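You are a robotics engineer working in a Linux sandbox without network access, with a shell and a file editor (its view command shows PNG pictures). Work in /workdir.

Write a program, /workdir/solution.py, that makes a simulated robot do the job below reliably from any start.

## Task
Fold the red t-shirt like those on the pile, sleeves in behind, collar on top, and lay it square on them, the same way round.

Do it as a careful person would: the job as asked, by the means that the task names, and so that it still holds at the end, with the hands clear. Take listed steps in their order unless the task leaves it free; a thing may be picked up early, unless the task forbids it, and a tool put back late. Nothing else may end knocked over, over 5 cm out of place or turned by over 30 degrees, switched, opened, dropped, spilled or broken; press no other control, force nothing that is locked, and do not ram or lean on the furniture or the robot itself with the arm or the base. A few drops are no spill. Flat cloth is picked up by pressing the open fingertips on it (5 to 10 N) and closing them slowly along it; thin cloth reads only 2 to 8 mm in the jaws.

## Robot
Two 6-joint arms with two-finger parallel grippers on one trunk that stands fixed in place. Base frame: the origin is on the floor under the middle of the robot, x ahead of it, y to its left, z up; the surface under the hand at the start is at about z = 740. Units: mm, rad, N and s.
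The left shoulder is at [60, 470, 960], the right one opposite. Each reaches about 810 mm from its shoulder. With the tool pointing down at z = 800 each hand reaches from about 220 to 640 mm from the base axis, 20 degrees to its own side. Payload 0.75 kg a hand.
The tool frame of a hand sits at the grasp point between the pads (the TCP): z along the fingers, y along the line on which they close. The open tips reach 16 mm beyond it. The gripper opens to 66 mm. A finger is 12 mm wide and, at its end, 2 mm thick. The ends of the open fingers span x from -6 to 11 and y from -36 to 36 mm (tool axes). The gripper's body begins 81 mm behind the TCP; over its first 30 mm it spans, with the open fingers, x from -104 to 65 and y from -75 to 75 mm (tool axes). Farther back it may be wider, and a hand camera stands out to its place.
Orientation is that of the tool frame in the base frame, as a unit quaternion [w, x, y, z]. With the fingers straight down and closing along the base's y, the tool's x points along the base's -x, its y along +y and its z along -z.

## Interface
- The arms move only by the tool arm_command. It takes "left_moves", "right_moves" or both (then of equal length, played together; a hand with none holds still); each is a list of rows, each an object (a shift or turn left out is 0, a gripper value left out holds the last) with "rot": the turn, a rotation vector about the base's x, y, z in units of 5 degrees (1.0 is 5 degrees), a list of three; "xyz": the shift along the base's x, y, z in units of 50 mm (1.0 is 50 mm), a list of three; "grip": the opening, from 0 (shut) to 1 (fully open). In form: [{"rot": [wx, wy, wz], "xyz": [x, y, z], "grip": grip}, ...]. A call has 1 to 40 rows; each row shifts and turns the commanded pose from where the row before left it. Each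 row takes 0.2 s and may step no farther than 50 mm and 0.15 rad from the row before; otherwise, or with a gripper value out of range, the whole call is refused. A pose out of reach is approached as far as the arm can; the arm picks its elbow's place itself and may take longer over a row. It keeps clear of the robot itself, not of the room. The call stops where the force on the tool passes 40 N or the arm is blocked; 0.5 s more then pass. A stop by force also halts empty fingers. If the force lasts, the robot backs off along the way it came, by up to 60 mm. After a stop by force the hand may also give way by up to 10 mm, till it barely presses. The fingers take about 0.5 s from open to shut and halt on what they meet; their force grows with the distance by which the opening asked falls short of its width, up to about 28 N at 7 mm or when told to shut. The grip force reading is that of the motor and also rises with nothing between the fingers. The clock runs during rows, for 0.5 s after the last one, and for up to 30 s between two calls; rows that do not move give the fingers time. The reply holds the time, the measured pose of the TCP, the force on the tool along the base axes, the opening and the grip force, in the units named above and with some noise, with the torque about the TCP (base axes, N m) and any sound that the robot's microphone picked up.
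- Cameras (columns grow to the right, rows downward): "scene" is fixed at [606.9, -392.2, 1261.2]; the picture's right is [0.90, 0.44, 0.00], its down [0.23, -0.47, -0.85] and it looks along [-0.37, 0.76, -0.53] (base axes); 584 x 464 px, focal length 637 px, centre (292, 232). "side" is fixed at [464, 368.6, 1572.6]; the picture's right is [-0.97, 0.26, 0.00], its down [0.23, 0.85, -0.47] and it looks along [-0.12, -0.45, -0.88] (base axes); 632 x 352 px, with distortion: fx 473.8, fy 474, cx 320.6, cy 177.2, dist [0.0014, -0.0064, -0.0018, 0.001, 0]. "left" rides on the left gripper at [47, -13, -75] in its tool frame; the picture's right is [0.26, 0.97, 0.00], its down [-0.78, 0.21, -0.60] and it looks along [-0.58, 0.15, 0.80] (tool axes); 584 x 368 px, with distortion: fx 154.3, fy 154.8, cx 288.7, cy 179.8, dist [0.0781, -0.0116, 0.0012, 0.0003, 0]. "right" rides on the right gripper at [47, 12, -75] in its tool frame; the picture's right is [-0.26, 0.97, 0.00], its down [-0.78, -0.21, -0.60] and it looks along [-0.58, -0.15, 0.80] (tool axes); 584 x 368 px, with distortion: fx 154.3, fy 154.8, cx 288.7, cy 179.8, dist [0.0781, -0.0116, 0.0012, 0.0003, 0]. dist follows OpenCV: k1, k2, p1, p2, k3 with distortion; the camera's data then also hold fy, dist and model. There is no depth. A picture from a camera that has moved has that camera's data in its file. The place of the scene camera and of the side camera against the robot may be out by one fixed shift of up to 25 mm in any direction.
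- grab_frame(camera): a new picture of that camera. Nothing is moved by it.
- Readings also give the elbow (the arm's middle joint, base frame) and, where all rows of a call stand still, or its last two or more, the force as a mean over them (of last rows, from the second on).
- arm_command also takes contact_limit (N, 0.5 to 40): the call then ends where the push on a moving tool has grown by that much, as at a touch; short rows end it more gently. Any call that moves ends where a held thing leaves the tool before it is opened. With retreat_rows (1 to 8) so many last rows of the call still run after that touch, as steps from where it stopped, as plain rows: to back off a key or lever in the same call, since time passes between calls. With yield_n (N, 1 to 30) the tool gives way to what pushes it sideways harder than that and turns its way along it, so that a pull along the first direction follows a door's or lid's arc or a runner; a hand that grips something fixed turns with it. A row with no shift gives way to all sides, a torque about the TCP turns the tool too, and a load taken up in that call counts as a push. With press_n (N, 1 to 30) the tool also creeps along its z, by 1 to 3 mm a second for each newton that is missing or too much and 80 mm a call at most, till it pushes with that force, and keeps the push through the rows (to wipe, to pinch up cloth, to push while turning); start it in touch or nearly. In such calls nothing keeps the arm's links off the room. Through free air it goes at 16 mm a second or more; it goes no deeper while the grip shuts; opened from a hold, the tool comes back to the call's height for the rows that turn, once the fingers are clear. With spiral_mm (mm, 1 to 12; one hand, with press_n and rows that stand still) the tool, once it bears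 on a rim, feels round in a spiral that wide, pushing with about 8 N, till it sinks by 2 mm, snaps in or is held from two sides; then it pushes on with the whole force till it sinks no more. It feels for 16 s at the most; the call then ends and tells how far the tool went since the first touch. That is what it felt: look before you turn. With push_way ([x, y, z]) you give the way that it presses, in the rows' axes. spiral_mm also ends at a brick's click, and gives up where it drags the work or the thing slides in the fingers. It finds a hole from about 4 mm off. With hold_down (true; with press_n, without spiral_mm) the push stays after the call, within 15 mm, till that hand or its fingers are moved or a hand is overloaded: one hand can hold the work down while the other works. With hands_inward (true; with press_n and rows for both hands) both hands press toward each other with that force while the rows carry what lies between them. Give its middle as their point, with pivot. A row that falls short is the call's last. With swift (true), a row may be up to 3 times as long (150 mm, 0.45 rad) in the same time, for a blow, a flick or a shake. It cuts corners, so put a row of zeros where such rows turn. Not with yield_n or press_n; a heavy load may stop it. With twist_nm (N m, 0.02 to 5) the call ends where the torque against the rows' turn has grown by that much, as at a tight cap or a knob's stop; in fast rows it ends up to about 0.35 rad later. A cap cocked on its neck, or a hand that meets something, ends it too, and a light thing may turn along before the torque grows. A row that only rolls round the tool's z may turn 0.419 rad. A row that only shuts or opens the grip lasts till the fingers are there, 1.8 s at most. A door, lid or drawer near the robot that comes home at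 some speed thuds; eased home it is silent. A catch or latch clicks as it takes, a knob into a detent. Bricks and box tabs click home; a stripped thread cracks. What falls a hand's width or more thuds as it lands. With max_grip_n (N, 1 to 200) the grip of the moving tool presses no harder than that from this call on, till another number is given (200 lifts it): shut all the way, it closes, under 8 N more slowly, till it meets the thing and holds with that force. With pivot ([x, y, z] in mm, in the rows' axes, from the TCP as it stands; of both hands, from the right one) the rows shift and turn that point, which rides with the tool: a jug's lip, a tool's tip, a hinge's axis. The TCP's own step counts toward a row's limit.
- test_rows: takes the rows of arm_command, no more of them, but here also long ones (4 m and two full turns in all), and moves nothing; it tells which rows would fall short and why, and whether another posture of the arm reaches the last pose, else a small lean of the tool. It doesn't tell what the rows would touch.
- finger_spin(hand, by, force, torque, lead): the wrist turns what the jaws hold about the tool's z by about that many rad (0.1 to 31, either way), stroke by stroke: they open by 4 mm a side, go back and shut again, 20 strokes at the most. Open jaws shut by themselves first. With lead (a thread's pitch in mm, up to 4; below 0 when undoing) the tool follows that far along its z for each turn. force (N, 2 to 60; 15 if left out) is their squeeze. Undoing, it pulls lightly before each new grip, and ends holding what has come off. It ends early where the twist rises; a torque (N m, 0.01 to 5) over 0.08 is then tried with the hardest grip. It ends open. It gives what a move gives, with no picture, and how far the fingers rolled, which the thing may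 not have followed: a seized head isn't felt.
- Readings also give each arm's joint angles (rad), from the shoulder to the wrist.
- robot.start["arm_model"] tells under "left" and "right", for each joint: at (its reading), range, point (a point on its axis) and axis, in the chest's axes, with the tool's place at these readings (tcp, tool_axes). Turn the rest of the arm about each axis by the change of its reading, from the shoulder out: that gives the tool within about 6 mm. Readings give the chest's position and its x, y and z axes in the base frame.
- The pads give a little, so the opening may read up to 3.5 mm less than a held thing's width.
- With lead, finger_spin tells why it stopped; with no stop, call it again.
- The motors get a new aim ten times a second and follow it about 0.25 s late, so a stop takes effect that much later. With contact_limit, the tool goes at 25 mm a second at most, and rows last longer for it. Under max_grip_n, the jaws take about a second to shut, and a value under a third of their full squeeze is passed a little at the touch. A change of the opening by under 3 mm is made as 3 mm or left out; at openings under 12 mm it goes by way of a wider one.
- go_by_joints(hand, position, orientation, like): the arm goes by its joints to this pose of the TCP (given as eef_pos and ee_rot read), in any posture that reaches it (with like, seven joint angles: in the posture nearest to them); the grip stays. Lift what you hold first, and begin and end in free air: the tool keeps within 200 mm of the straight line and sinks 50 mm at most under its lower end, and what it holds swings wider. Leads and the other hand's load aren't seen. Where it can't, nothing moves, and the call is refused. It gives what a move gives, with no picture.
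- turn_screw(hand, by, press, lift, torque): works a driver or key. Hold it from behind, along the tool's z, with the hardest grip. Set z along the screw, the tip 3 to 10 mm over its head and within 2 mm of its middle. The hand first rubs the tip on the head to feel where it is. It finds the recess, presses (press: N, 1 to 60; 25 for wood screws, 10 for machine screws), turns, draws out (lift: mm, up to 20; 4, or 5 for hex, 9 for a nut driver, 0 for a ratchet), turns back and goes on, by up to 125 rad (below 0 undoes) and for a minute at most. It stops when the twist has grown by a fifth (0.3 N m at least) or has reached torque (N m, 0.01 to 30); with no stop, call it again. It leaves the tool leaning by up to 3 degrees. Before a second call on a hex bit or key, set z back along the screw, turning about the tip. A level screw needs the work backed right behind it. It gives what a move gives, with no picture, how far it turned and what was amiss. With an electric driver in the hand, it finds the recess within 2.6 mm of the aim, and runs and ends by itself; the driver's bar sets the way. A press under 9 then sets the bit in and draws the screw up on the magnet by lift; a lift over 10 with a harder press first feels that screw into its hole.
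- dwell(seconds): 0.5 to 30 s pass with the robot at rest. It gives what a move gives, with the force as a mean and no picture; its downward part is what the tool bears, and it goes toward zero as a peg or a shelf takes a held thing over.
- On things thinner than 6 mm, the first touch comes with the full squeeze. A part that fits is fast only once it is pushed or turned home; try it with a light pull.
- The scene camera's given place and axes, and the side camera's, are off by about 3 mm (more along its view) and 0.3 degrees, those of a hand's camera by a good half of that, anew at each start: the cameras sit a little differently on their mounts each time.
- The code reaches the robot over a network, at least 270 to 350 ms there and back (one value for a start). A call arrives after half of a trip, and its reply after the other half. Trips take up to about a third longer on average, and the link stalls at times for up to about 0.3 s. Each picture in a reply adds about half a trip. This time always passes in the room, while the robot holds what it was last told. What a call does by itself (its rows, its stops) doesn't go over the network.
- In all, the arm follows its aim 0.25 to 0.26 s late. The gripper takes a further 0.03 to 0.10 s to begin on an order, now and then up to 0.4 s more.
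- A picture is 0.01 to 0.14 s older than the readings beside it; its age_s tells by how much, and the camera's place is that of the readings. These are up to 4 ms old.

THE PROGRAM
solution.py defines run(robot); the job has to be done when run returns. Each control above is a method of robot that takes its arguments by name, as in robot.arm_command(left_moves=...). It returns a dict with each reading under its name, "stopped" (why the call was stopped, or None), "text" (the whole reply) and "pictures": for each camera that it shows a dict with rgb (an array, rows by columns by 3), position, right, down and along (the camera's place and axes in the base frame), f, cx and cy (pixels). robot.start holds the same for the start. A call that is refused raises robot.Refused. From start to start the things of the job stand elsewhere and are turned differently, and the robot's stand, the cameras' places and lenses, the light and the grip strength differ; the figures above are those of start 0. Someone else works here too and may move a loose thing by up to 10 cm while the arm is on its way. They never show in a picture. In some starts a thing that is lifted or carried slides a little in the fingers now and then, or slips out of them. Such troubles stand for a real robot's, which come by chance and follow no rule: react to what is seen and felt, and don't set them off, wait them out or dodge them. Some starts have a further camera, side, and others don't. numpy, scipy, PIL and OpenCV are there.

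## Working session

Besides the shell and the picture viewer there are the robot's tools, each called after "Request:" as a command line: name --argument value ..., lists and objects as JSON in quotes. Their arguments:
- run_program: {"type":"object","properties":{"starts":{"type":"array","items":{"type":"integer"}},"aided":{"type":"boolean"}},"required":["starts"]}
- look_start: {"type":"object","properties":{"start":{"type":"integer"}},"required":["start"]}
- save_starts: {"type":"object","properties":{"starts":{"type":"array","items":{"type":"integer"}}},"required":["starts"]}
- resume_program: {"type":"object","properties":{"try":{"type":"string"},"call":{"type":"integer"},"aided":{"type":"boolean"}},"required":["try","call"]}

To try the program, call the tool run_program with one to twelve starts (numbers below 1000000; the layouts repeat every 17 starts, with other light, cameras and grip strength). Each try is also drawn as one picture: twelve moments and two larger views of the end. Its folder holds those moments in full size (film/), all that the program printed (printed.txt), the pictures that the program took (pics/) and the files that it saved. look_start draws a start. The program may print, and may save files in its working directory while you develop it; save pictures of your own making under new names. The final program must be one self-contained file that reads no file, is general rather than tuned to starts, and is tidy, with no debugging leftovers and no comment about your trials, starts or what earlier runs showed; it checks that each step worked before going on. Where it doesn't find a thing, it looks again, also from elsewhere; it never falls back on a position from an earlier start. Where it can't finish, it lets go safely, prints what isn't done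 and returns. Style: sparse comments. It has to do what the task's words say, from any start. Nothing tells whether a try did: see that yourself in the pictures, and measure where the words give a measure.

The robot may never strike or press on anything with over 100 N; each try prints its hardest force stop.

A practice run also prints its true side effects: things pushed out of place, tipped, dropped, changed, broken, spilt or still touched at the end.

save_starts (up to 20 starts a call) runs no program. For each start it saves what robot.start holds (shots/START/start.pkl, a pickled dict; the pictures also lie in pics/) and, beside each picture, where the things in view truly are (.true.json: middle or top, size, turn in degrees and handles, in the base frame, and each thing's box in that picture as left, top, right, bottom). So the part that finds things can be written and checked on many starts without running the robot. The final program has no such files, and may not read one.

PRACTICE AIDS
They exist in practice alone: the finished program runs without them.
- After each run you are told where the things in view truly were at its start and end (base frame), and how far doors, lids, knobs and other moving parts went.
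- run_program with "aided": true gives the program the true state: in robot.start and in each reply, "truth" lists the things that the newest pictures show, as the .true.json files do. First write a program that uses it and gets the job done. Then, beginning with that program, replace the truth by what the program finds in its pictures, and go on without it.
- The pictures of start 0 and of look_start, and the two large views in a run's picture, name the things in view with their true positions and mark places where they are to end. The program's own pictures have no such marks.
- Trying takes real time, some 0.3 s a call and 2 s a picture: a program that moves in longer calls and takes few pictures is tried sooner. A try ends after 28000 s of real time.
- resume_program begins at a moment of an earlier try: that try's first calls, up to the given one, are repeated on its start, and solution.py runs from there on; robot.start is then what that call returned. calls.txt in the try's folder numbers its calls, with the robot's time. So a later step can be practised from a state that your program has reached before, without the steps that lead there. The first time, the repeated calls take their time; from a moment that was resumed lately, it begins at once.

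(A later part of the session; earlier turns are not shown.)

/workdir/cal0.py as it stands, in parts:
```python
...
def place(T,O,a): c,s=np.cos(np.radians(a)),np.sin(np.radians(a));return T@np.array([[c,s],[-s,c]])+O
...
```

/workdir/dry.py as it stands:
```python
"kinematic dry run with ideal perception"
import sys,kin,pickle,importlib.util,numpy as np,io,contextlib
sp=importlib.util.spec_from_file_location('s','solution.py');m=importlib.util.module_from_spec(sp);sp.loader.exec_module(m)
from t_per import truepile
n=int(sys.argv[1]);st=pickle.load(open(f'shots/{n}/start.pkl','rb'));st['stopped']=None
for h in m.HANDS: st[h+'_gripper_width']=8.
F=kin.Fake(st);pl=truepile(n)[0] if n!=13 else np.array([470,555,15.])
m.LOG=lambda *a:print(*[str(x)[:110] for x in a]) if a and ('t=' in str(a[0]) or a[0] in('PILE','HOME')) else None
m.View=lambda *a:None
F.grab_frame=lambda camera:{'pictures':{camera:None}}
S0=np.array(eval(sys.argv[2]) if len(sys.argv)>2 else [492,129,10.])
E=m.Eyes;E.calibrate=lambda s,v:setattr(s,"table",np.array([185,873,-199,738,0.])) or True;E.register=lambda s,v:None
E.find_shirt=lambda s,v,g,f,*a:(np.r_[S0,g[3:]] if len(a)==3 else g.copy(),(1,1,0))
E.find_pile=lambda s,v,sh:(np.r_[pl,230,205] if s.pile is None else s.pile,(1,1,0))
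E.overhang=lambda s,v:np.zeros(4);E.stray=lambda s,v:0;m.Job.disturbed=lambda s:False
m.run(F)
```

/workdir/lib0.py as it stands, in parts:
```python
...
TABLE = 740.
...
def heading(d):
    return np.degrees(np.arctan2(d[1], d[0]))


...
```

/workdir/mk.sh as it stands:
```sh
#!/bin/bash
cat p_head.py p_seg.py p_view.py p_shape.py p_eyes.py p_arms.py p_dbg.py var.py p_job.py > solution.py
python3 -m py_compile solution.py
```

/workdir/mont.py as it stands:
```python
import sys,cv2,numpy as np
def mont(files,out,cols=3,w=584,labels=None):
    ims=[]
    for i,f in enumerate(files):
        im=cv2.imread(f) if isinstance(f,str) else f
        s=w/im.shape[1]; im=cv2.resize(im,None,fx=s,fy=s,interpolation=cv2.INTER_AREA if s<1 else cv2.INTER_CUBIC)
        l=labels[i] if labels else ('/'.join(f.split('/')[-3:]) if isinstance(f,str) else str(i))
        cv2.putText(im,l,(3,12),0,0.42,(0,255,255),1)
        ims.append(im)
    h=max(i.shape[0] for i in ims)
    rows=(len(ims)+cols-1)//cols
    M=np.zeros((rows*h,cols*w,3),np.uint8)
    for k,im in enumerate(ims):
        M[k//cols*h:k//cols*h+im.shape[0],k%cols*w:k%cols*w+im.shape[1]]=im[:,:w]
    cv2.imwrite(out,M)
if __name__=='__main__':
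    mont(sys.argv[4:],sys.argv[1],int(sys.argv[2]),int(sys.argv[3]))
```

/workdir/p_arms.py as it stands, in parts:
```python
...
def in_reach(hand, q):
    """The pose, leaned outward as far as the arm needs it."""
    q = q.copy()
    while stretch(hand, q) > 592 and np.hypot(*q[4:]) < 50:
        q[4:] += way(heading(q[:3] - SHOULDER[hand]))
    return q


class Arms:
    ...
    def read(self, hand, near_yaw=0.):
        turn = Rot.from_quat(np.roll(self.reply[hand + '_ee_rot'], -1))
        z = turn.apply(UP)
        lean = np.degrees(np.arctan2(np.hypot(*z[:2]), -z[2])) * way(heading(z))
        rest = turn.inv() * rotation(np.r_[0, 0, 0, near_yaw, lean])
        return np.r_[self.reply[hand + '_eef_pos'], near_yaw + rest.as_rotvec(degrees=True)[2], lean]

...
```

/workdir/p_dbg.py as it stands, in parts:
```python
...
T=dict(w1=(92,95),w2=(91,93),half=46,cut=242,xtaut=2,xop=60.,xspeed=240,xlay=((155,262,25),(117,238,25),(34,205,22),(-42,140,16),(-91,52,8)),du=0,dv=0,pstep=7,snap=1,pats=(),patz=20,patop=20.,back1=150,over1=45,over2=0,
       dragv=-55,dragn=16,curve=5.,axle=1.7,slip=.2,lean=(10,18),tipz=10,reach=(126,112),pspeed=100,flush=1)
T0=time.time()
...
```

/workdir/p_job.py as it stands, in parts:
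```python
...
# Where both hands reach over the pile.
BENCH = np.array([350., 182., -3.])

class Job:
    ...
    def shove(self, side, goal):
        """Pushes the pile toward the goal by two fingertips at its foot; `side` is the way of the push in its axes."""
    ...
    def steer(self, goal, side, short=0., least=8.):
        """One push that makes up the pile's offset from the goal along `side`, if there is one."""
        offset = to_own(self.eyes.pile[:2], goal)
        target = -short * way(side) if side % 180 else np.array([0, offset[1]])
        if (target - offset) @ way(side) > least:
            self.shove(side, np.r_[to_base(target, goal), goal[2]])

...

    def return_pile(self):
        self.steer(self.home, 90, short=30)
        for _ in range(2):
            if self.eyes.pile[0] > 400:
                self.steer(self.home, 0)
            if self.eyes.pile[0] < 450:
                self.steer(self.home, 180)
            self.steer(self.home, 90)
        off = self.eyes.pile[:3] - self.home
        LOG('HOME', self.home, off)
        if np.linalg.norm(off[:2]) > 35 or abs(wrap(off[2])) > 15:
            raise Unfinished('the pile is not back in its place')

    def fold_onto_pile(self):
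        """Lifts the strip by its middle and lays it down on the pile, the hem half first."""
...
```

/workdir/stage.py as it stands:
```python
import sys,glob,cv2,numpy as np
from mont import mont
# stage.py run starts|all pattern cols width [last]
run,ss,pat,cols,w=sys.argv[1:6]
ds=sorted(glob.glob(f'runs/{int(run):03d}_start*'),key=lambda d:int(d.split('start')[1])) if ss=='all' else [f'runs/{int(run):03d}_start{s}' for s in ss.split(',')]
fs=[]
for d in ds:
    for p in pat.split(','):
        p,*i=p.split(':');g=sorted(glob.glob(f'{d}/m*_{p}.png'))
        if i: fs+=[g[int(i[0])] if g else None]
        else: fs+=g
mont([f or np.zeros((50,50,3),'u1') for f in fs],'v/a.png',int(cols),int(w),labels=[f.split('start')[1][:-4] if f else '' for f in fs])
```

```bash
cd /workdir; python3 - <<'EOF'
s=open('p_arms.py').read()
s=s.replace("np.hypot(*q[4:]) < 50:","np.hypot(*q[4:]) < (50 if q[2] < TABLE + 150 else 70):")
open('p_arms.py','w').write(s)
s=open('p_job.py').read()
a=s.index('    def return_pile');b=s.index('        off = self.eyes.pile[:3] - self.home')
s=s[:a]+'''    def return_pile(self):
        """Pushes the pile back to where it stood, in two arcs, and then trims its place."""
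        start, home = self.eyes.pile[:3], self.home
        mean = (start[2] + home[2]) / 2
        swerve = np.clip(2 * (heading(home - start) - 79) - mean, home[2] - 36, mean)
        self.shove(90, np.r_[.3 * start[0] + .7 * home[0], (start[1] + home[1]) / 2, swerve])
        self.steer(home, 90, short=T['short'])
        for _ in range(2):
            if self.eyes.pile[0] > 440:
                self.steer(home, 0, least=12)
            if self.eyes.pile[0] < 450:
                self.steer(home, 180, least=12)
            self.steer(home, 90, least=9)
'''+s[b:]
s=s.replace("BENCH = np.array([350., 182., -3.])","BENCH = np.array([355., 182., -3.])")
open('p_job.py','w').write(s)
s=open('p_dbg.py').read()
s=s.replace("flush=1)","flush=1,short=5)")
open('p_dbg.py','w').write(s)
EOF
cat > var.py <<'EOF'
VAR={4:dict(pats=(70,5,-70)),9:dict(pats=(70,5,-70),flush=0),12:dict(pats=(70,5,-70)),2:dict(flush=0),14:dict(dragn=22),7:dict(dragn=10),16:dict(dragn=10)}
EOF
./mk.sh; for n in 5 12 2 6 16; do echo == $n; python3 dry.py $n | grep -A1 '!!!!\|PILE\|HOME' | grep '!!!!\|PILE\|HOME' | cut -c1-150; done
```

```text
== 5
PILE [503. 555.  20. 230. 205.] [1, 1] truth {}
PILE [503. 555.  20. 230. 205.] [1, 1] truth {}
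PILE [503. 440.  20. 230. 205.] [1, 1] truth {}
PILE [496.2 458.8  20.  230.  205. ] [1, 1] truth {}
PILE [375.7 426.3  -3.  230.  205. ] [1, 1] truth {}
PILE [355. 182.  -3. 230. 205.] [1, 1] truth {}
PILE [355. 182.  -3. 230. 205.] [1, 1] truth {}
PILE [406.  377.3 -16.  230.  205. ] [1, 1] truth {}
PILE [495.2 550.   20.  230.  205. ] [1, 1] truth {}
HOME [503. 555.  20.] [-7.8 -5.   0. ]
== 12
PILE [533. 557.   9. 230. 205.] [1, 1] truth {}
PILE [533. 557.   9. 230. 205.] [1, 1] truth {}
PILE [533. 440.   9. 230. 205.] [1, 1] truth {}
PILE [529.9 459.8   9.  230.  205. ] [1, 1] truth {}
PILE [370.3 462.8  -3.  230.  205. ] [1, 1] truth {}
PILE [355. 182.  -3. 230. 205.] [1, 1] truth {}
PILE [355. 182.  -3. 230. 205.] [1, 1] truth {}
PILE [412.  387.6 -27.  230.  205. ] [1, 1] truth {}
PILE [533.8 552.1   9.  230.  205. ] [1, 1] truth {}
HOME [533. 557.   9.] [ 0.8 -4.9  0. ]
== 2
PILE [375. 581.   7. 230. 205.] [1, 1] truth {}
PILE [375. 581.   7. 230. 205.] [1, 1] truth {}
PILE [375. 440.   7. 230. 205.] [1, 1] truth {}
PILE [355. 182.  -3. 230. 205.] [1, 1] truth {}
PILE [355. 182.  -3. 230. 205.] [1, 1] truth {}
PILE [369.  381.5   2.  230.  205. ] [1, 1] truth {}
PILE [375.6 576.    7.  230.  205. ] [1, 1] truth {}
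HOME [375. 581.   7.] [ 0.6 -5.   0. ]
== 6
PILE [401. 537.  19. 230. 205.] [1, 1] truth {}
PILE [401. 537.  19. 230. 205.] [1, 1] truth {}
PILE [401. 440.  19. 230. 205.] [1, 1] truth {}
PILE [394.5 458.9  19.  230.  205. ] [1, 1] truth {}
PILE [415.7 190.5  -3.  230.  205. ] [1, 1] truth {}
PILE [355.6 193.7  -3.  230.  205. ] [1, 1] truth {}
PILE [355.6 193.7  -3.  230.  205. ] [1, 1] truth {}
PILE [387.4 365.3  -1.1 230.  205. ] [1, 1] truth {}
PILE [402.6 532.3  19.  230.  205. ] [1, 1] truth {}
HOME [401. 537.  19.] [ 1.6 -4.7  0. ]
== 16
PILE [500. 564.  -4. 230. 205.] [1, 1] truth {}
PILE [500. 564.  -4. 230. 205.] [1, 1] truth {}
PILE [500. 440.  -4. 230. 205.] [1, 1] truth {}
PILE [501.4 460.   -4.  230.  205. ] [1, 1] truth {}
PILE [369.9 466.8  -3.  230.  205. ] [1, 1] truth {}
PILE [355. 182.  -3. 230. 205.] [1, 1] truth {}
PILE [355. 182.  -3. 230. 205.] [1, 1] truth {}
PILE [407.5 381.2 -16.1 230.  205. ] [1, 1] truth {}
PILE [498.7 559.2  -4.  230.  205. ] [1, 1] truth {}
HOME [500. 564.  -4.] [-1.3 -4.8  0. ]
```

Request:
run_program --starts '[0,4,7,8,9,11,14,16,1,5,12,2]' --aided true

```text
start 0: the program ran to its end; ended at 278 s after 147 calls; force stops 0; side effects: tee pile was pushed out of place; picture: runs/022_start0/film.png
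truly, at the start (base frame, mm): red t-shirt middle [514.0, 132.0, 742.0], its own corners (two of the hem, then the upper outer ends) [[226.0, 266.0, 742.0], [290.0, -93.0, 743.0], [687.0, -117.0, 743.0], [591.0, 424.0, 743.0]], the middle of its top edge [735.0, 170.0, 742.0], 100% lying open; folded red t-shirt middle [463.0, 547.0, 771.0], turned -72.0 degrees; folded red t-shirt middle [473.0, 560.0, 750.0], turned -74.0 degrees
truly, at the end (base frame, mm): red t-shirt middle [384.0, 536.0, 798.0], its own corners (two of the hem, then the upper outer ends) [[445.0, 614.0, 792.0], [463.0, 543.0, 783.0], [483.0, 583.0, 761.0], [431.0, 551.0, 805.0]], the middle of its top edge [495.0, 580.0, 781.0], 26% lying open; folded red t-shirt middle [372.0, 511.0, 771.0], turned -69.0 degrees; folded red t-shirt middle [388.0, 520.0, 750.0], turned -71.0 degrees
Not done: the pile is not back in its place

start 4: the program ran to its end; ended at 315 s after 171 calls; force stops 0; side effects: none; picture: runs/022_start4/film.png
truly, at the start (base frame, mm): red t-shirt middle [514.0, 132.0, 742.0], its own corners (two of the hem, then the upper outer ends) [[226.0, 266.0, 742.0], [290.0, -93.0, 743.0], [687.0, -116.0, 743.0], [591.0, 424.0, 743.0]], the middle of its top edge [734.0, 171.0, 742.0], 100% lying open; folded red t-shirt middle [417.0, 566.0, 771.0], turned -93.0 degrees; folded red t-shirt middle [426.0, 566.0, 750.0], turned -96.0 degrees
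truly, at the end (base frame, mm): red t-shirt middle [453.0, 587.0, 801.0], its own corners (two of the hem, then the upper outer ends) [[548.0, 609.0, 742.0], [493.0, 534.0, 786.0], [502.0, 569.0, 805.0], [533.0, 574.0, 780.0]], the middle of its top edge [535.0, 512.0, 765.0], 21% lying open; folded red t-shirt middle [404.0, 567.0, 771.0], turned -98.0 degrees; folded red t-shirt middle [409.0, 562.0, 750.0], turned -92.0 degrees

start 7: the program ran to its end; ended at 616 s after 375 calls; force stops 7, the hardest at 57 N; side effects: tee pile was pushed out of place; picture: runs/022_start7/film.png
truly, at the start (base frame, mm): red t-shirt middle [514.0, 132.0, 742.0], its own corners (two of the hem, then the upper outer ends) [[226.0, 266.0, 742.0], [290.0, -93.0, 743.0], [687.0, -117.0, 743.0], [591.0, 424.0, 743.0]], the middle of its top edge [735.0, 170.0, 742.0], 100% lying open; folded red t-shirt middle [450.0, 574.0, 771.0], turned -92.0 degrees; folded red t-shirt middle [459.0, 576.0, 750.0], turned -94.0 degrees
truly, at the end (base frame, mm): red t-shirt middle [382.0, 625.0, 793.0], its own corners (two of the hem, then the upper outer ends) [[486.0, 637.0, 791.0], [481.0, 584.0, 769.0], [450.0, 655.0, 806.0], [419.0, 573.0, 791.0]], the middle of its top edge [494.0, 612.0, 763.0], 26% lying open; folded red t-shirt middle [335.0, 583.0, 771.0], turned -95.0 degrees; folded red t-shirt middle [376.0, 571.0, 750.0], turned -97.0 degrees

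start 8: the program ran to its end; ended at 264 s after 142 calls; force stops 0; side effects: none; picture: runs/022_start8/film.png
truly, at the start (base frame, mm): red t-shirt middle [514.0, 132.0, 742.0], its own corners (two of the hem, then the upper outer ends) [[226.0, 266.0, 742.0], [290.0, -93.0, 743.0], [687.0, -117.0, 743.0], [591.0, 424.0, 743.0]], the middle of its top edge [735.0, 170.0, 742.0], 100% lying open; folded red t-shirt middle [398.0, 556.0, 771.0], turned -89.0 degrees
truly, at the end (base frame, mm): red t-shirt middle [410.0, 558.0, 795.0], its own corners (two of the hem, then the upper outer ends) [[518.0, 622.0, 783.0], [501.0, 548.0, 797.0], [481.0, 569.0, 804.0], [483.0, 546.0, 795.0]], the middle of its top edge [529.0, 547.0, 773.0], 28% lying open; folded red t-shirt middle [400.0, 546.0, 771.0], turned -92.0 degrees; folded red t-shirt middle [410.0, 548.0, 750.0], turned -91.0 degrees

start 9: the program ran to its end; ended at 277 s after 144 calls; force stops 0; side effects: tee pile was pushed out of place; picture: runs/022_start9/film.png
truly, at the start (base frame, mm): red t-shirt middle [514.0, 132.0, 742.0], its own corners (two of the hem, then the upper outer ends) [[226.0, 266.0, 742.0], [290.0, -93.0, 743.0], [687.0, -117.0, 743.0], [591.0, 424.0, 743.0]], the middle of its top edge [735.0, 170.0, 742.0], 100% lying open; folded red t-shirt middle [388.0, 559.0, 771.0], turned -89.0 degrees; folded red t-shirt middle [397.0, 563.0, 750.0], turned -91.0 degrees
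truly, at the end (base frame, mm): red t-shirt middle [314.0, 569.0, 792.0], its own corners (two of the hem, then the upper outer ends) [[405.0, 646.0, 788.0], [446.0, 554.0, 787.0], [349.0, 611.0, 800.0], [367.0, 583.0, 787.0]], the middle of its top edge [436.0, 573.0, 786.0], 28% lying open; folded red t-shirt middle [324.0, 541.0, 771.0], turned -82.0 degrees; folded red t-shirt middle [337.0, 548.0, 750.0], turned -82.0 degrees
Not done: the pile is not back in its place

start 11: the program ran to its end; ended at 279 s after 150 calls; force stops 0; side effects: none; picture: runs/022_start11/film.png
truly, at the start (base frame, mm): red t-shirt middle [514.0, 132.0, 742.0], its own corners (two of the hem, then the upper outer ends) [[226.0, 266.0, 742.0], [290.0, -93.0, 743.0], [687.0, -117.0, 743.0], [591.0, 424.0, 743.0]], the middle of its top edge [735.0, 170.0, 742.0], 100% lying open; folded red t-shirt middle [417.0, 552.0, 771.0], turned -80.0 degrees; folded red t-shirt middle [428.0, 565.0, 750.0], turned -83.0 degrees
truly, at the end (base frame, mm): red t-shirt middle [473.0, 555.0, 800.0], its own corners (two of the hem, then the upper outer ends) [[542.0, 627.0, 766.0], [556.0, 514.0, 756.0], [506.0, 583.0, 795.0], [513.0, 545.0, 794.0]], the middle of its top edge [555.0, 551.0, 742.0], 21% lying open; folded red t-shirt middle [408.0, 548.0, 771.0], turned -89.0 degrees; folded red t-shirt middle [422.0, 553.0, 750.0], turned -86.0 degrees

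start 14: the program ran to its end; ended at 315 s after 159 calls; force stops 0; side effects: none; picture: runs/022_start14/film.png
truly, at the start (base frame, mm): red t-shirt middle [514.0, 132.0, 742.0], its own corners (two of the hem, then the upper outer ends) [[226.0, 266.0, 742.0], [290.0, -93.0, 743.0], [687.0, -116.0, 743.0], [591.0, 424.0, 743.0]], the middle of its top edge [734.0, 171.0, 742.0], 100% lying open; folded red t-shirt middle [491.0, 593.0, 771.0], turned -88.0 degrees; folded red t-shirt middle [500.0, 598.0, 750.0], turned -91.0 degrees
truly, at the end (base frame, mm): red t-shirt middle [484.0, 609.0, 794.0], its own corners (two of the hem, then the upper outer ends) [[585.0, 705.0, 778.0], [590.0, 593.0, 787.0], [528.0, 632.0, 793.0], [542.0, 609.0, 806.0]], the middle of its top edge [603.0, 603.0, 778.0], 30% lying open; folded red t-shirt middle [480.0, 592.0, 771.0], turned -85.0 degrees; folded red t-shirt middle [485.0, 589.0, 750.0], turned -84.0 degrees

start 16: the program ran to its end; ended at 383 s after 206 calls; force stops 1, the hardest at 43 N; side effects: tee pile was pushed out of place; picture: runs/022_start16/film.png
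truly, at the start (base frame, mm): red t-shirt middle [514.0, 132.0, 742.0], its own corners (two of the hem, then the upper outer ends) [[226.0, 266.0, 742.0], [290.0, -93.0, 743.0], [687.0, -117.0, 743.0], [591.0, 424.0, 743.0]], the middle of its top edge [735.0, 170.0, 742.0], 100% lying open; folded red t-shirt middle [500.0, 564.0, 771.0], turned -94.0 degrees; folded red t-shirt middle [509.0, 563.0, 750.0], turned -96.0 degrees
truly, at the end (base frame, mm): red t-shirt middle [544.0, 417.0, 795.0], its own corners (two of the hem, then the upper outer ends) [[598.0, 468.0, 762.0], [563.0, 365.0, 758.0], [535.0, 422.0, 789.0], [586.0, 523.0, 748.0]], the middle of its top edge [590.0, 322.0, 743.0], 22% lying open; folded red t-shirt middle [458.0, 464.0, 771.0], turned -115.0 degrees; folded red t-shirt middle [465.0, 450.0, 750.0], turned -109.0 degrees
Not done: the pile is not back in its place

start 1: the program ran to its end; ended at 273 s after 152 calls; force stops 0; side effects: tee pile was pushed out of place; tee pile is still touched; shop tee is still touched; picture: runs/022_start1/film.png
truly, at the start (base frame, mm): red t-shirt middle [514.0, 132.0, 742.0], its own corners (two of the hem, then the upper outer ends) [[226.0, 266.0, 742.0], [290.0, -93.0, 743.0], [687.0, -117.0, 743.0], [591.0, 424.0, 743.0]], the middle of its top edge [735.0, 170.0, 742.0], 100% lying open; folded red t-shirt middle [402.0, 564.0, 771.0], turned -78.0 degrees; folded red t-shirt middle [413.0, 577.0, 750.0], turned -81.0 degrees
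truly, at the end (base frame, mm): red t-shirt middle [303.0, 558.0, 795.0], its own corners (two of the hem, then the upper outer ends) [[400.0, 652.0, 786.0], [429.0, 553.0, 788.0], [319.0, 622.0, 794.0], [350.0, 579.0, 788.0]], the middle of its top edge [419.0, 601.0, 785.0], 26% lying open; folded red t-shirt middle [309.0, 544.0, 771.0], turned -69.0 degrees; folded red t-shirt middle [321.0, 550.0, 750.0], turned -71.0 degrees
Not done: the pile is not back in its place

start 5: the program ran to its end; ended at 306 s after 159 calls; force stops 0; side effects: none; picture: runs/022_start5/film.png
truly, at the start (base frame, mm): red t-shirt middle [514.0, 132.0, 742.0], its own corners (two of the hem, then the upper outer ends) [[226.0, 266.0, 742.0], [290.0, -93.0, 743.0], [687.0, -117.0, 743.0], [591.0, 424.0, 743.0]], the middle of its top edge [735.0, 170.0, 742.0], 100% lying open; folded red t-shirt middle [503.0, 555.0, 771.0], turned -70.0 degrees; folded red t-shirt middle [511.0, 567.0, 750.0], turned -72.0 degrees
truly, at the end (base frame, mm): red t-shirt middle [486.0, 562.0, 796.0], its own corners (two of the hem, then the upper outer ends) [[581.0, 654.0, 793.0], [599.0, 574.0, 798.0], [524.0, 609.0, 798.0], [540.0, 576.0, 800.0]], the middle of its top edge [604.0, 596.0, 799.0], 27% lying open; folded red t-shirt middle [495.0, 551.0, 771.0], turned -64.0 degrees; folded red t-shirt middle [499.0, 545.0, 750.0], turned -65.0 degrees

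start 12: the program ran to its end; ended at 335 s after 174 calls; force stops 0; side effects: none; picture: runs/022_start12/film.png
truly, at the start (base frame, mm): red t-shirt middle [514.0, 132.0, 742.0], its own corners (two of the hem, then the upper outer ends) [[226.0, 266.0, 742.0], [290.0, -93.0, 743.0], [687.0, -117.0, 743.0], [591.0, 424.0, 743.0]], the middle of its top edge [735.0, 170.0, 742.0], 100% lying open; folded red t-shirt middle [533.0, 557.0, 771.0], turned -81.0 degrees; folded red t-shirt middle [545.0, 569.0, 750.0], turned -84.0 degrees
truly, at the end (base frame, mm): red t-shirt middle [526.0, 590.0, 792.0], its own corners (two of the hem, then the upper outer ends) [[639.0, 689.0, 792.0], [668.0, 576.0, 782.0], [550.0, 615.0, 790.0], [572.0, 609.0, 793.0]], the middle of its top edge [634.0, 613.0, 794.0], 29% lying open; folded red t-shirt middle [522.0, 571.0, 771.0], turned -78.0 degrees; folded red t-shirt middle [527.0, 564.0, 750.0], turned -78.0 degrees

start 2: the program ran to its end; ended at 244 s after 129 calls; force stops 0; side effects: none; picture: runs/022_start2/film.png
truly, at the start (base frame, mm): red t-shirt middle [514.0, 132.0, 742.0], its own corners (two of the hem, then the upper outer ends) [[226.0, 266.0, 742.0], [290.0, -93.0, 743.0], [687.0, -117.0, 743.0], [591.0, 424.0, 743.0]], the middle of its top edge [735.0, 170.0, 742.0], 100% lying open; folded red t-shirt middle [375.0, 581.0, 771.0], turned -83.0 degrees; folded red t-shirt middle [387.0, 590.0, 750.0], turned -86.0 degrees
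truly, at the end (base frame, mm): red t-shirt middle [336.0, 579.0, 796.0], its own corners (two of the hem, then the upper outer ends) [[432.0, 656.0, 786.0], [448.0, 559.0, 790.0], [384.0, 636.0, 796.0], [397.0, 582.0, 794.0]], the middle of its top edge [458.0, 592.0, 779.0], 27% lying open; folded red t-shirt middle [340.0, 569.0, 771.0], turned -80.0 degrees; folded red t-shirt middle [353.0, 578.0, 750.0], turned -81.0 degrees
Not done: the pile is not back in its place
```

```bash
cd /workdir; python3 stage.py 22 all end:0,end:-1 6 290; for n in 0 4 8 9 11 14 1 2; do echo == $n; grep "^PILE\|^PUSHED\|HOME\|NOT\|^SHIRT look 2" runs/022_start$n/log.txt | sed 's/table.*//' | cut -c1-150; done
```

```text
== 0
PILE [461.8 547.2  16.2 223.1 209.7] [0.97, 0.99] truth {'top': [463.0, 547.0, 18.0], 'bot': [473.0, 560.0, 16.0]}
SHIRT look 2 [393.4  80.1  91.3   2.4  86.2 103.2 101.7  91.1  92.6  86.8] [0.98, 0.98, 0.0]  
SHIRT look 2 [456.7   1.5  -5.3   3.6  98.7 102.8  99.5  91.   81.1  88.8] [0.97, 0.98, 0.0]  
SHIRT look 2 [457.9 -69.4  -0.3   5.4 109.2 108.4  97.5  86.9  87.6  88.7] [0.97, 0.98, 0.0]  
PILE [462.  547.2  16.  223.2 208.9] [0.97, 0.99] truth {'top': [463.0, 547.0, 18.0], 'bot': [473.0, 560.0, 16.0]}
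PILE [456.7 446.4  15.6 223.7 209.2] [0.96, 0.98] truth {'top': [459.0, 443.0, 17.0], 'bot': [469.0, 458.0, 15.0]}
PUSHED [451.3 465.7  15.6]
PILE [446.3 467.4  18.6 225.6 206.9] [0.96, 0.98] truth {'top': [446.0, 469.0, 21.0], 'bot': [461.0, 474.0, 17.0]}
PUSHED [375.8 443.6   4.4]
PILE [361.3 433.   11.  225.5 207.7] [0.95, 0.99] truth {'top': [361.0, 436.0, 13.0], 'bot': [376.0, 440.0, 9.0]}
PUSHED [355. 182.  -3.]
PILE [359.5 183.3  -0.5 227.2 207.6] [0.96, 0.99] truth {'top': [360.0, 175.0, 2.0], 'bot': [374.0, 184.0, 0.0]}
SHIRT look 2 [456.9 -72.3  -0.1   6.9 113.2 112.4  94.9  84.6  86.   88.1] [0.97, 0.97, 0.0]  
PILE [368.2 191.9   1.1 235.1 215.1] [0.96, 0.99] truth {'top': [360.0, 175.0, 2.0], 'bot': [374.0, 184.0, 0.0]}
PUSHED [399.9 374.  -16.1]
PILE [378.7 378.9  -7.7 234.6 216.2] [0.96, 0.99] truth {'top': [369.0, 370.0, -7.0], 'bot': [384.0, 361.0, -9.0]}
PUSHED [438.8 540.7  16. ]
PILE [379.4 524.7  22.2 238.5 215.2] [0.97, 1.0] truth {'top': [372.0, 511.0, 21.0], 'bot': [388.0, 520.0, 19.0]}
HOME [462.  547.2  16. ] [-82.6 -22.6   6.2]
NOT DONE the pile is not back in its place
== 4
PILE [419.5 565.7  -5.2 225.1 206.9] [0.95, 0.98] truth {'top': [417.0, 566.0, -3.0], 'bot': [426.0, 566.0, -6.0]}
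SHIRT look 2 [389.9  80.5  92.8   3.9 104.4  97.7  90.2  80.7  92.3  97.1] [0.99, 0.97, 0.0]  
SHIRT look 2 [448.9  30.6   1.6   6.3 109.   93.8  82.8  76.3  92.9 102.9] [0.98, 0.96, 0.0]  
SHIRT look 2 [455.7 -62.9   1.7   8.2 111.8  90.1  74.9  71.9 102.  108. ] [0.98, 0.94, 0.0]  
PILE [418.5 565.9  -4.4 224.6 206.8] [0.95, 0.97] truth {'top': [417.0, 566.0, -3.0], 'bot': [426.0, 566.0, -6.0]}
PILE [417.  446.8  -7.6 223.5 207.2] [0.96, 0.98] truth {'top': [415.0, 451.0, -6.0], 'bot': [425.0, 450.0, -8.0]}
PUSHED [419.7 466.7  -7.6]
PILE [421.9 467.   -8.6 224.2 204.4] [0.96, 0.97] truth {'top': [421.0, 472.0, -8.0], 'bot': [426.0, 461.0, -8.0]}
PUSHED [370.2 471.3  -3. ]
PILE [361.9 478.9  -7.9 224.  204.3] [0.95, 0.98] truth {'top': [359.0, 484.0, -7.0], 'bot': [365.0, 473.0, -7.0]}
PUSHED [355. 182.  -3.]
PILE [334.2 190.3 -12.9 224.1 210.7] [0.95, 0.99] truth {'top': [331.0, 190.0, -14.0], 'bot': [342.0, 190.0, -12.0]}
SHIRT look 2 [454.2 -60.7   2.1  10.1 112.3  87.4  70.4  72.8 104.6 113.2] [0.99, 0.95, 0.25]  
PILE [354.7 191.1 -14.2 226.4 206.8] [0.97, 0.99] truth {'top': [331.0, 190.0, -14.0], 'bot': [342.0, 190.0, -12.0]}
PUSHED [399.3 378.5  -9.3]
PILE [400.7 386.3 -12.  233.1 207. ] [0.98, 0.94] truth {'top': [381.0, 385.0, -12.0], 'bot': [387.0, 376.0, -7.0]}
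PUSHED [418.1 560.9  -4.4]
PILE [421.1 572.3  -9.4 235.  210.2] [0.97, 0.95] truth {'top': [404.0, 567.0, -8.0], 'bot': [409.0, 562.0, -2.0]}
HOME [418.5 565.9  -4.4] [ 2.6  6.4 -5. ]
== 8
PILE [397.5 555.5  -0.3 224.6 206.9] [0.97, 0.99] truth {'top': [398.0, 556.0, 1.0], 'bot': [407.0, 560.0, -1.0]}
SHIRT look 2 [393.1  70.4  91.1   4.7  95.4 101.7 103.6  94.2  89.9  92. ] [0.99, 0.97, 0.0]  
SHIRT look 2 [459.7  10.4  -4.2   7.3 103.2  98.  105.6  90.6  86.2  91.5] [0.98, 0.97, 0.0]  
SHIRT look 2 [453.5 -70.3  -0.8  10.3 107.4 103.1 105.2  87.1  88.5  90.8] [0.99, 0.96, 0.0]  
PILE [397.6 555.4  -0.1 222.9 206. ] [0.97, 0.99] truth {'top': [398.0, 556.0, 1.0], 'bot': [407.0, 560.0, -1.0]}
PILE [392.1 449.    1.  222.7 205.4] [0.96, 1.0] truth {'top': [392.0, 448.0, 2.0], 'bot': [401.0, 454.0, -1.0]}
PUSHED [391.8 469.    1. ]
PILE [395.7 467.7  -0.3 221.7 206.4] [0.97, 1.0] truth {'top': [395.0, 472.0, 0.0], 'bot': [402.0, 467.0, 0.0]}
PUSHED [355. 182.  -3.]
PILE [342.6 191.6  -9.9 225.5 205.9] [0.96, 0.97] truth {'top': [343.0, 185.0, -12.0], 'bot': [355.0, 184.0, -10.0]}
SHIRT look 2 [451.5 -71.   -0.8  12.7 109.8 104.1 105.2  86.2  88.4  90.7] [0.99, 0.97, 0.0]  
PILE [349.3 193.3 -10.  234.6 208.1] [0.97, 0.99] truth {'top': [343.0, 185.0, -12.0], 'bot': [355.0, 184.0, -10.0]}
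PUSHED [383.1 374.3  -5. ]
PILE [387.1 376.3  -6.  232.4 210.5] [0.98, 0.99] truth {'top': [380.0, 371.0, -8.0], 'bot': [390.0, 368.0, -7.0]}
PUSHED [397.6 550.4  -0.1]
PILE [405.  552.1  -1.1 232.2 211.9] [0.98, 0.99] truth {'top': [400.0, 546.0, -2.0], 'bot': [410.0, 548.0, -1.0]}
HOME [397.6 555.4  -0.1] [ 7.4 -3.4 -1. ]
== 9
PILE [386.4 558.2  -0.2 225.1 206.8] [0.97, 0.99] truth {'top': [388.0, 559.0, 1.0], 'bot': [397.0, 563.0, -1.0]}
SHIRT look 2 [388.8  79.8  91.2   3.5  93.   99.1 101.9  96.4  87.   89.9] [0.99, 0.99, 0.0]  
SHIRT look 2 [453.3   9.   -5.4   6.4 100.8  98.4 102.9  96.1  83.1  90.1] [0.98, 0.97, 0.0]  
SHIRT look 2 [451.3 -68.    0.4  10.2 107.7 101.   99.1  90.3  83.2  93.3] [0.97, 0.97, 0.0]  
PILE [385.1 558.2  -0.1 222.6 206.7] [0.97, 0.98] truth {'top': [388.0, 559.0, 1.0], 'bot': [397.0, 563.0, -1.0]}
PILE [383.  444.9   0.5 223.4 206.3] [0.98, 1.0] truth {'top': [384.0, 442.0, 1.0], 'bot': [394.0, 449.0, -1.0]}
PUSHED [355. 182.  -3.]
PILE [369.3 188.8  -0.9 225.1 209. ] [0.98, 0.97] truth {'top': [369.0, 181.0, 0.0], 'bot': [381.0, 188.0, -1.0]}
SHIRT look 2 [449.  -71.    0.4  13.2 111.6 103.8 100.2  87.3  80.5  91.4] [0.98, 0.98, 0.0]  
PILE [366.6 193.8   3.1 234.8 214. ] [0.98, 0.99] truth {'top': [369.0, 181.0, 0.0], 'bot': [381.0, 188.0, -1.0]}
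PUSHED [379.5 376.    1.5]
PILE [352.4 381.3  13.5 235.4 214.9] [0.97, 0.99] truth {'top': [357.0, 368.0, 10.0], 'bot': [372.0, 375.0, 9.0]}
PUSHED [343.  548.2  -0.1]
PILE [319.4 553.   11.9 231.1 217.4] [0.98, 0.99] truth {'top': [324.0, 541.0, 8.0], 'bot': [337.0, 548.0, 8.0]}
HOME [385.1 558.2  -0.1] [-65.7  -5.1  12. ]
NOT DONE the pile is not back in its place
== 11
PILE [416.  552.4   8.6 224.8 207.6] [0.96, 0.98] truth {'top': [417.0, 552.0, 10.0], 'bot': [428.0, 565.0, 7.0]}
SHIRT look 2 [398.2  83.1  92.2   4.6 111.4 105.3  97.8  92.5  87.1  87.1] [0.98, 0.97, 0.0]  
SHIRT look 2 [454.4  11.8  -3.4   7.5 115.3 105.5  99.8  92.2  83.3  88.1] [0.99, 0.97, 0.0]  
SHIRT look 2 [456.9 -66.8   0.6  10.5 117.3 107.8 102.7  88.8  85.8  87.1] [0.99, 0.96, 0.0]  
PILE [415.7 552.4   8.8 223.7 207.7] [0.96, 0.98] truth {'top': [417.0, 552.0, 10.0], 'bot': [428.0, 565.0, 7.0]}
PILE [413.5 446.    8.1 223.3 207.3] [0.96, 0.97] truth {'top': [415.0, 447.0, 10.0], 'bot': [426.0, 460.0, 7.0]}
PUSHED [410.7 465.8   8.1]
PILE [415.8 468.5   4.8 223.3 204.8] [0.96, 0.98] truth {'top': [417.0, 472.0, 6.0], 'bot': [427.0, 473.0, 5.0]}
PUSHED [370.3 463.6  -3. ]
PILE [359.  477.7  -8.3 223.6 204.7] [0.95, 0.99] truth {'top': [361.0, 480.0, -8.0], 'bot': [367.0, 468.0, -8.0]}
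PUSHED [355. 182.  -3.]
PILE [330.8 193.6 -14.7 222.  213.3] [0.98, 0.99] truth {'top': [330.0, 189.0, -16.0], 'bot': [342.0, 191.0, -14.0]}
SHIRT look 2 [453.5 -67.9   0.8  13.8 121.5 109.  103.   87.3  84.9  86.7] [0.98, 0.96, 0.0]  
PILE [359.9 189.1 -14.9 237.  207. ] [0.97, 0.98] truth {'top': [330.0, 189.0, -16.0], 'bot': [342.0, 191.0, -14.0]}
PUSHED [399.  370.7  -3. ]
PILE [401.3 372.4  -9.  238.4 197.9] [0.98, 0.98] truth {'top': [383.0, 373.0, -11.0], 'bot': [393.0, 365.0, -8.0]}
PUSHED [416.5 547.5   8.8]
PILE [425.5 550.    4.6 239.3 198.8] [0.97, 0.98] truth {'top': [408.0, 548.0, 1.0], 'bot': [422.0, 553.0, 4.0]}
HOME [415.7 552.4   8.8] [ 9.8 -2.5 -4.2]
== 14
PILE [488.3 591.2   0.3 222.3 205.2] [0.97, 0.99] truth {'top': [491.0, 593.0, 2.0], 'bot': [500.0, 598.0, -1.0]}
SHIRT look 2 [395.4  71.3  89.    4.1  95.3 100.2 107.2  95.2  90.8  79.9] [0.99, 0.97, 0.0]  
SHIRT look 2 [459.5   8.8  -0.7   6.6 107.6 101.8 105.2  95.3  84.6  85.2] [0.98, 0.97, 0.0]  
SHIRT look 2 [459.3 -65.6  -3.6   8.7 127.5  98.2 112.9 105.1  94.4  75.5] [0.99, 0.94, 0.0]  
PILE [488.6 591.2   0.7 223.3 205.4] [0.97, 0.99] truth {'top': [491.0, 593.0, 2.0], 'bot': [500.0, 598.0, -1.0]}
PILE [483.5 452.5   1.9 223.4 206. ] [0.97, 0.98] truth {'top': [486.0, 450.0, 3.0], 'bot': [498.0, 459.0, 1.0]}
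PUSHED [482.8 472.5   1.9]
PILE [482.2 471.    2.4 222.7 206.9] [0.96, 0.99] truth {'top': [484.0, 475.0, 3.0], 'bot': [498.0, 473.0, 2.0]}
PUSHED [370.5 476.9  -3. ]
PILE [355.7 480.2  -3.5 223.6 206.4] [0.95, 0.99] truth {'top': [356.0, 485.0, -3.0], 'bot': [365.0, 477.0, -4.0]}
PUSHED [355. 182.  -3.]
PILE [340.1 188.6  -9.  227.4 200.7] [0.98, 0.99] truth {'top': [340.0, 183.0, -9.0], 'bot': [354.0, 185.0, -8.0]}
SHIRT look 2 [457.1 -66.6  -3.5  11.  130.6  99.9 112.9 104.5  93.9  73.7] [0.98, 0.95, 0.0]  
PILE [344.4 196.1  -5.6 230.9 216. ] [0.97, 1.0] truth {'top': [340.0, 183.0, -9.0], 'bot': [354.0, 185.0, -8.0]}
PUSHED [408.6 400.6 -15.7]
PILE [395.4 407.9 -11.5 229.9 222.5] [0.97, 1.0] truth {'top': [390.0, 400.0, -15.0], 'bot': [403.0, 393.0, -15.0]}
PUSHED [470.5 587.9   0.7]
PILE [442.7 593.   10.  230.4 222.1] [0.98, 0.99] truth {'top': [439.0, 581.0, 7.0], 'bot': [454.0, 581.0, 6.0]}
PUSHED [487.7 603.5   0.9]
PILE [482.7 603.    7.3 228.9 219.6] [0.98, 0.99] truth {'top': [480.0, 592.0, 5.0], 'bot': [485.0, 589.0, 6.0]}
HOME [488.6 591.2   0.7] [-5.9 11.8  6.6]
== 1
PILE [400.2 562.5  10.5 227.  205.6] [0.9, 0.98] truth {'top': [402.0, 564.0, 12.0], 'bot': [413.0, 577.0, 9.0]}
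PILE [399.7 564.5  10.6 225.4 208.5] [0.96, 0.98] truth {'top': [402.0, 564.0, 12.0], 'bot': [413.0, 577.0, 9.0]}
SHIRT look 2 [386.2  84.5  90.6   1.6  91.4  94.   93.2  95.9  87.5  89.3] [0.98, 0.97, 0.0]  
SHIRT look 2 [444.2   9.7  -4.1   3.9  98.4  95.7  94.4  95.6  83.5  87.7] [0.97, 0.97, 0.0]  
SHIRT look 2 [457.6 -64.3   1.7   6.7  98.6  97.   94.4  90.7  90.7  84.9] [0.98, 0.95, 0.0]  
PILE [399.  566.1  10.2 224.2 207.8] [0.96, 0.98] truth {'top': [402.0, 564.0, 12.0], 'bot': [413.0, 577.0, 9.0]}
PILE [393.  446.4  10.2 223.9 208.1] [0.96, 0.98] truth {'top': [395.0, 444.0, 11.0], 'bot': [406.0, 457.0, 9.0]}
PUSHED [389.4 466.1  10.2]
PILE [380.  479.5  13.7 226.3 204.9] [0.96, 0.98] truth {'top': [381.0, 478.0, 16.0], 'bot': [396.0, 482.0, 12.0]}
PUSHED [377.  184.1  -3. ]
PILE [393.1 183.    2.9 224.9 212.8] [0.96, 0.97] truth {'top': [393.0, 186.0, 5.0], 'bot': [411.0, 199.0, 3.0]}
PUSHED [355.2 180.5  -3. ]
PILE [342.5 179.4   2.1 225.8 211.6] [0.96, 0.98] truth {'top': [343.0, 178.0, 5.0], 'bot': [359.0, 189.0, 2.0]}
SHIRT look 2 [452.1 -66.9   1.9  10.7 105.   98.4  96.2  89.   89.2  83.5] [0.98, 0.96, 1.5]  
PILE [344.9 186.3   4.4 235.7 202.3] [0.99, 0.98] truth {'top': [343.0, 178.0, 5.0], 'bot': [359.0, 189.0, 2.0]}
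PUSHED [368.  375.8  -1.5]
PILE [329.3 386.4   7.6 236.3 206.2] [0.94, 0.99] truth {'top': [329.0, 375.0, 7.0], 'bot': [346.0, 381.0, 6.0]}
PUSHED [340.8 551.9  10.2]
PILE [304.7 554.7  21.2 236.  204.9] [0.94, 0.98] truth {'top': [309.0, 544.0, 21.0], 'bot': [321.0, 550.0, 19.0]}
HOME [399.  566.1  10.2] [-94.3 -11.4  11. ]
NOT DONE the pile is not back in its place
== 2
PILE [372.1 576.1   5.4 227.3 205.5] [0.94, 0.98] truth {'top': [375.0, 581.0, 7.0], 'bot': [387.0, 590.0, 4.0]}
SHIRT look 2 [382.8  73.3  90.9   2.3  90.1  91.9  95.6  98.1  92.4  87.9] [0.97, 0.99, 0.0]  
SHIRT look 2 [448.1   7.   -2.2   4.5 101.5  91.5  91.8 102.2  83.1  90.3] [0.97, 0.97, 0.0]  
SHIRT look 2 [459.8 -72.3   0.9   9.4 109.4  94.   88.8  97.8  86.3  92.5] [0.98, 0.96, 0.0]  
PILE [370.9 578.7   5.  223.6 208. ] [0.96, 0.98] truth {'top': [375.0, 581.0, 7.0], 'bot': [387.0, 590.0, 4.0]}
PILE [367.5 447.3   4.6 223.  208.6] [0.97, 0.98] truth {'top': [371.0, 449.0, 6.0], 'bot': [384.0, 459.0, 4.0]}
PUSHED [355. 182.  -3.]
PILE [354.7 185.7  -4.9 222.6 210.9] [0.97, 0.97] truth {'top': [360.0, 186.0, -4.0], 'bot': [371.0, 190.0, -5.0]}
SHIRT look 2 [456.5 -74.7   1.5  13.9 114.9  96.   87.7  94.2  84.3  92.7] [0.97, 0.97, 5.0]  
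PILE [354.9 190.3  -2.4 231.8 204.4] [0.96, 0.98] truth {'top': [360.0, 186.0, -4.0], 'bot': [371.0, 190.0, -5.0]}
PUSHED [366.1 384.5   1.3]
PILE [354.2 387.5   9.4 234.4 205.6] [0.96, 0.98] truth {'top': [359.0, 383.0, 9.0], 'bot': [374.0, 391.0, 8.0]}
PUSHED [360.1 572.3   5. ]
PILE [334.6 575.2  10.3 233.9 205.6] [0.96, 0.98] truth {'top': [340.0, 569.0, 10.0], 'bot': [353.0, 578.0, 9.0]}
HOME [370.9 578.7   5. ] [-36.2  -3.6   5.3]
NOT DONE the pile is not back in its place
```

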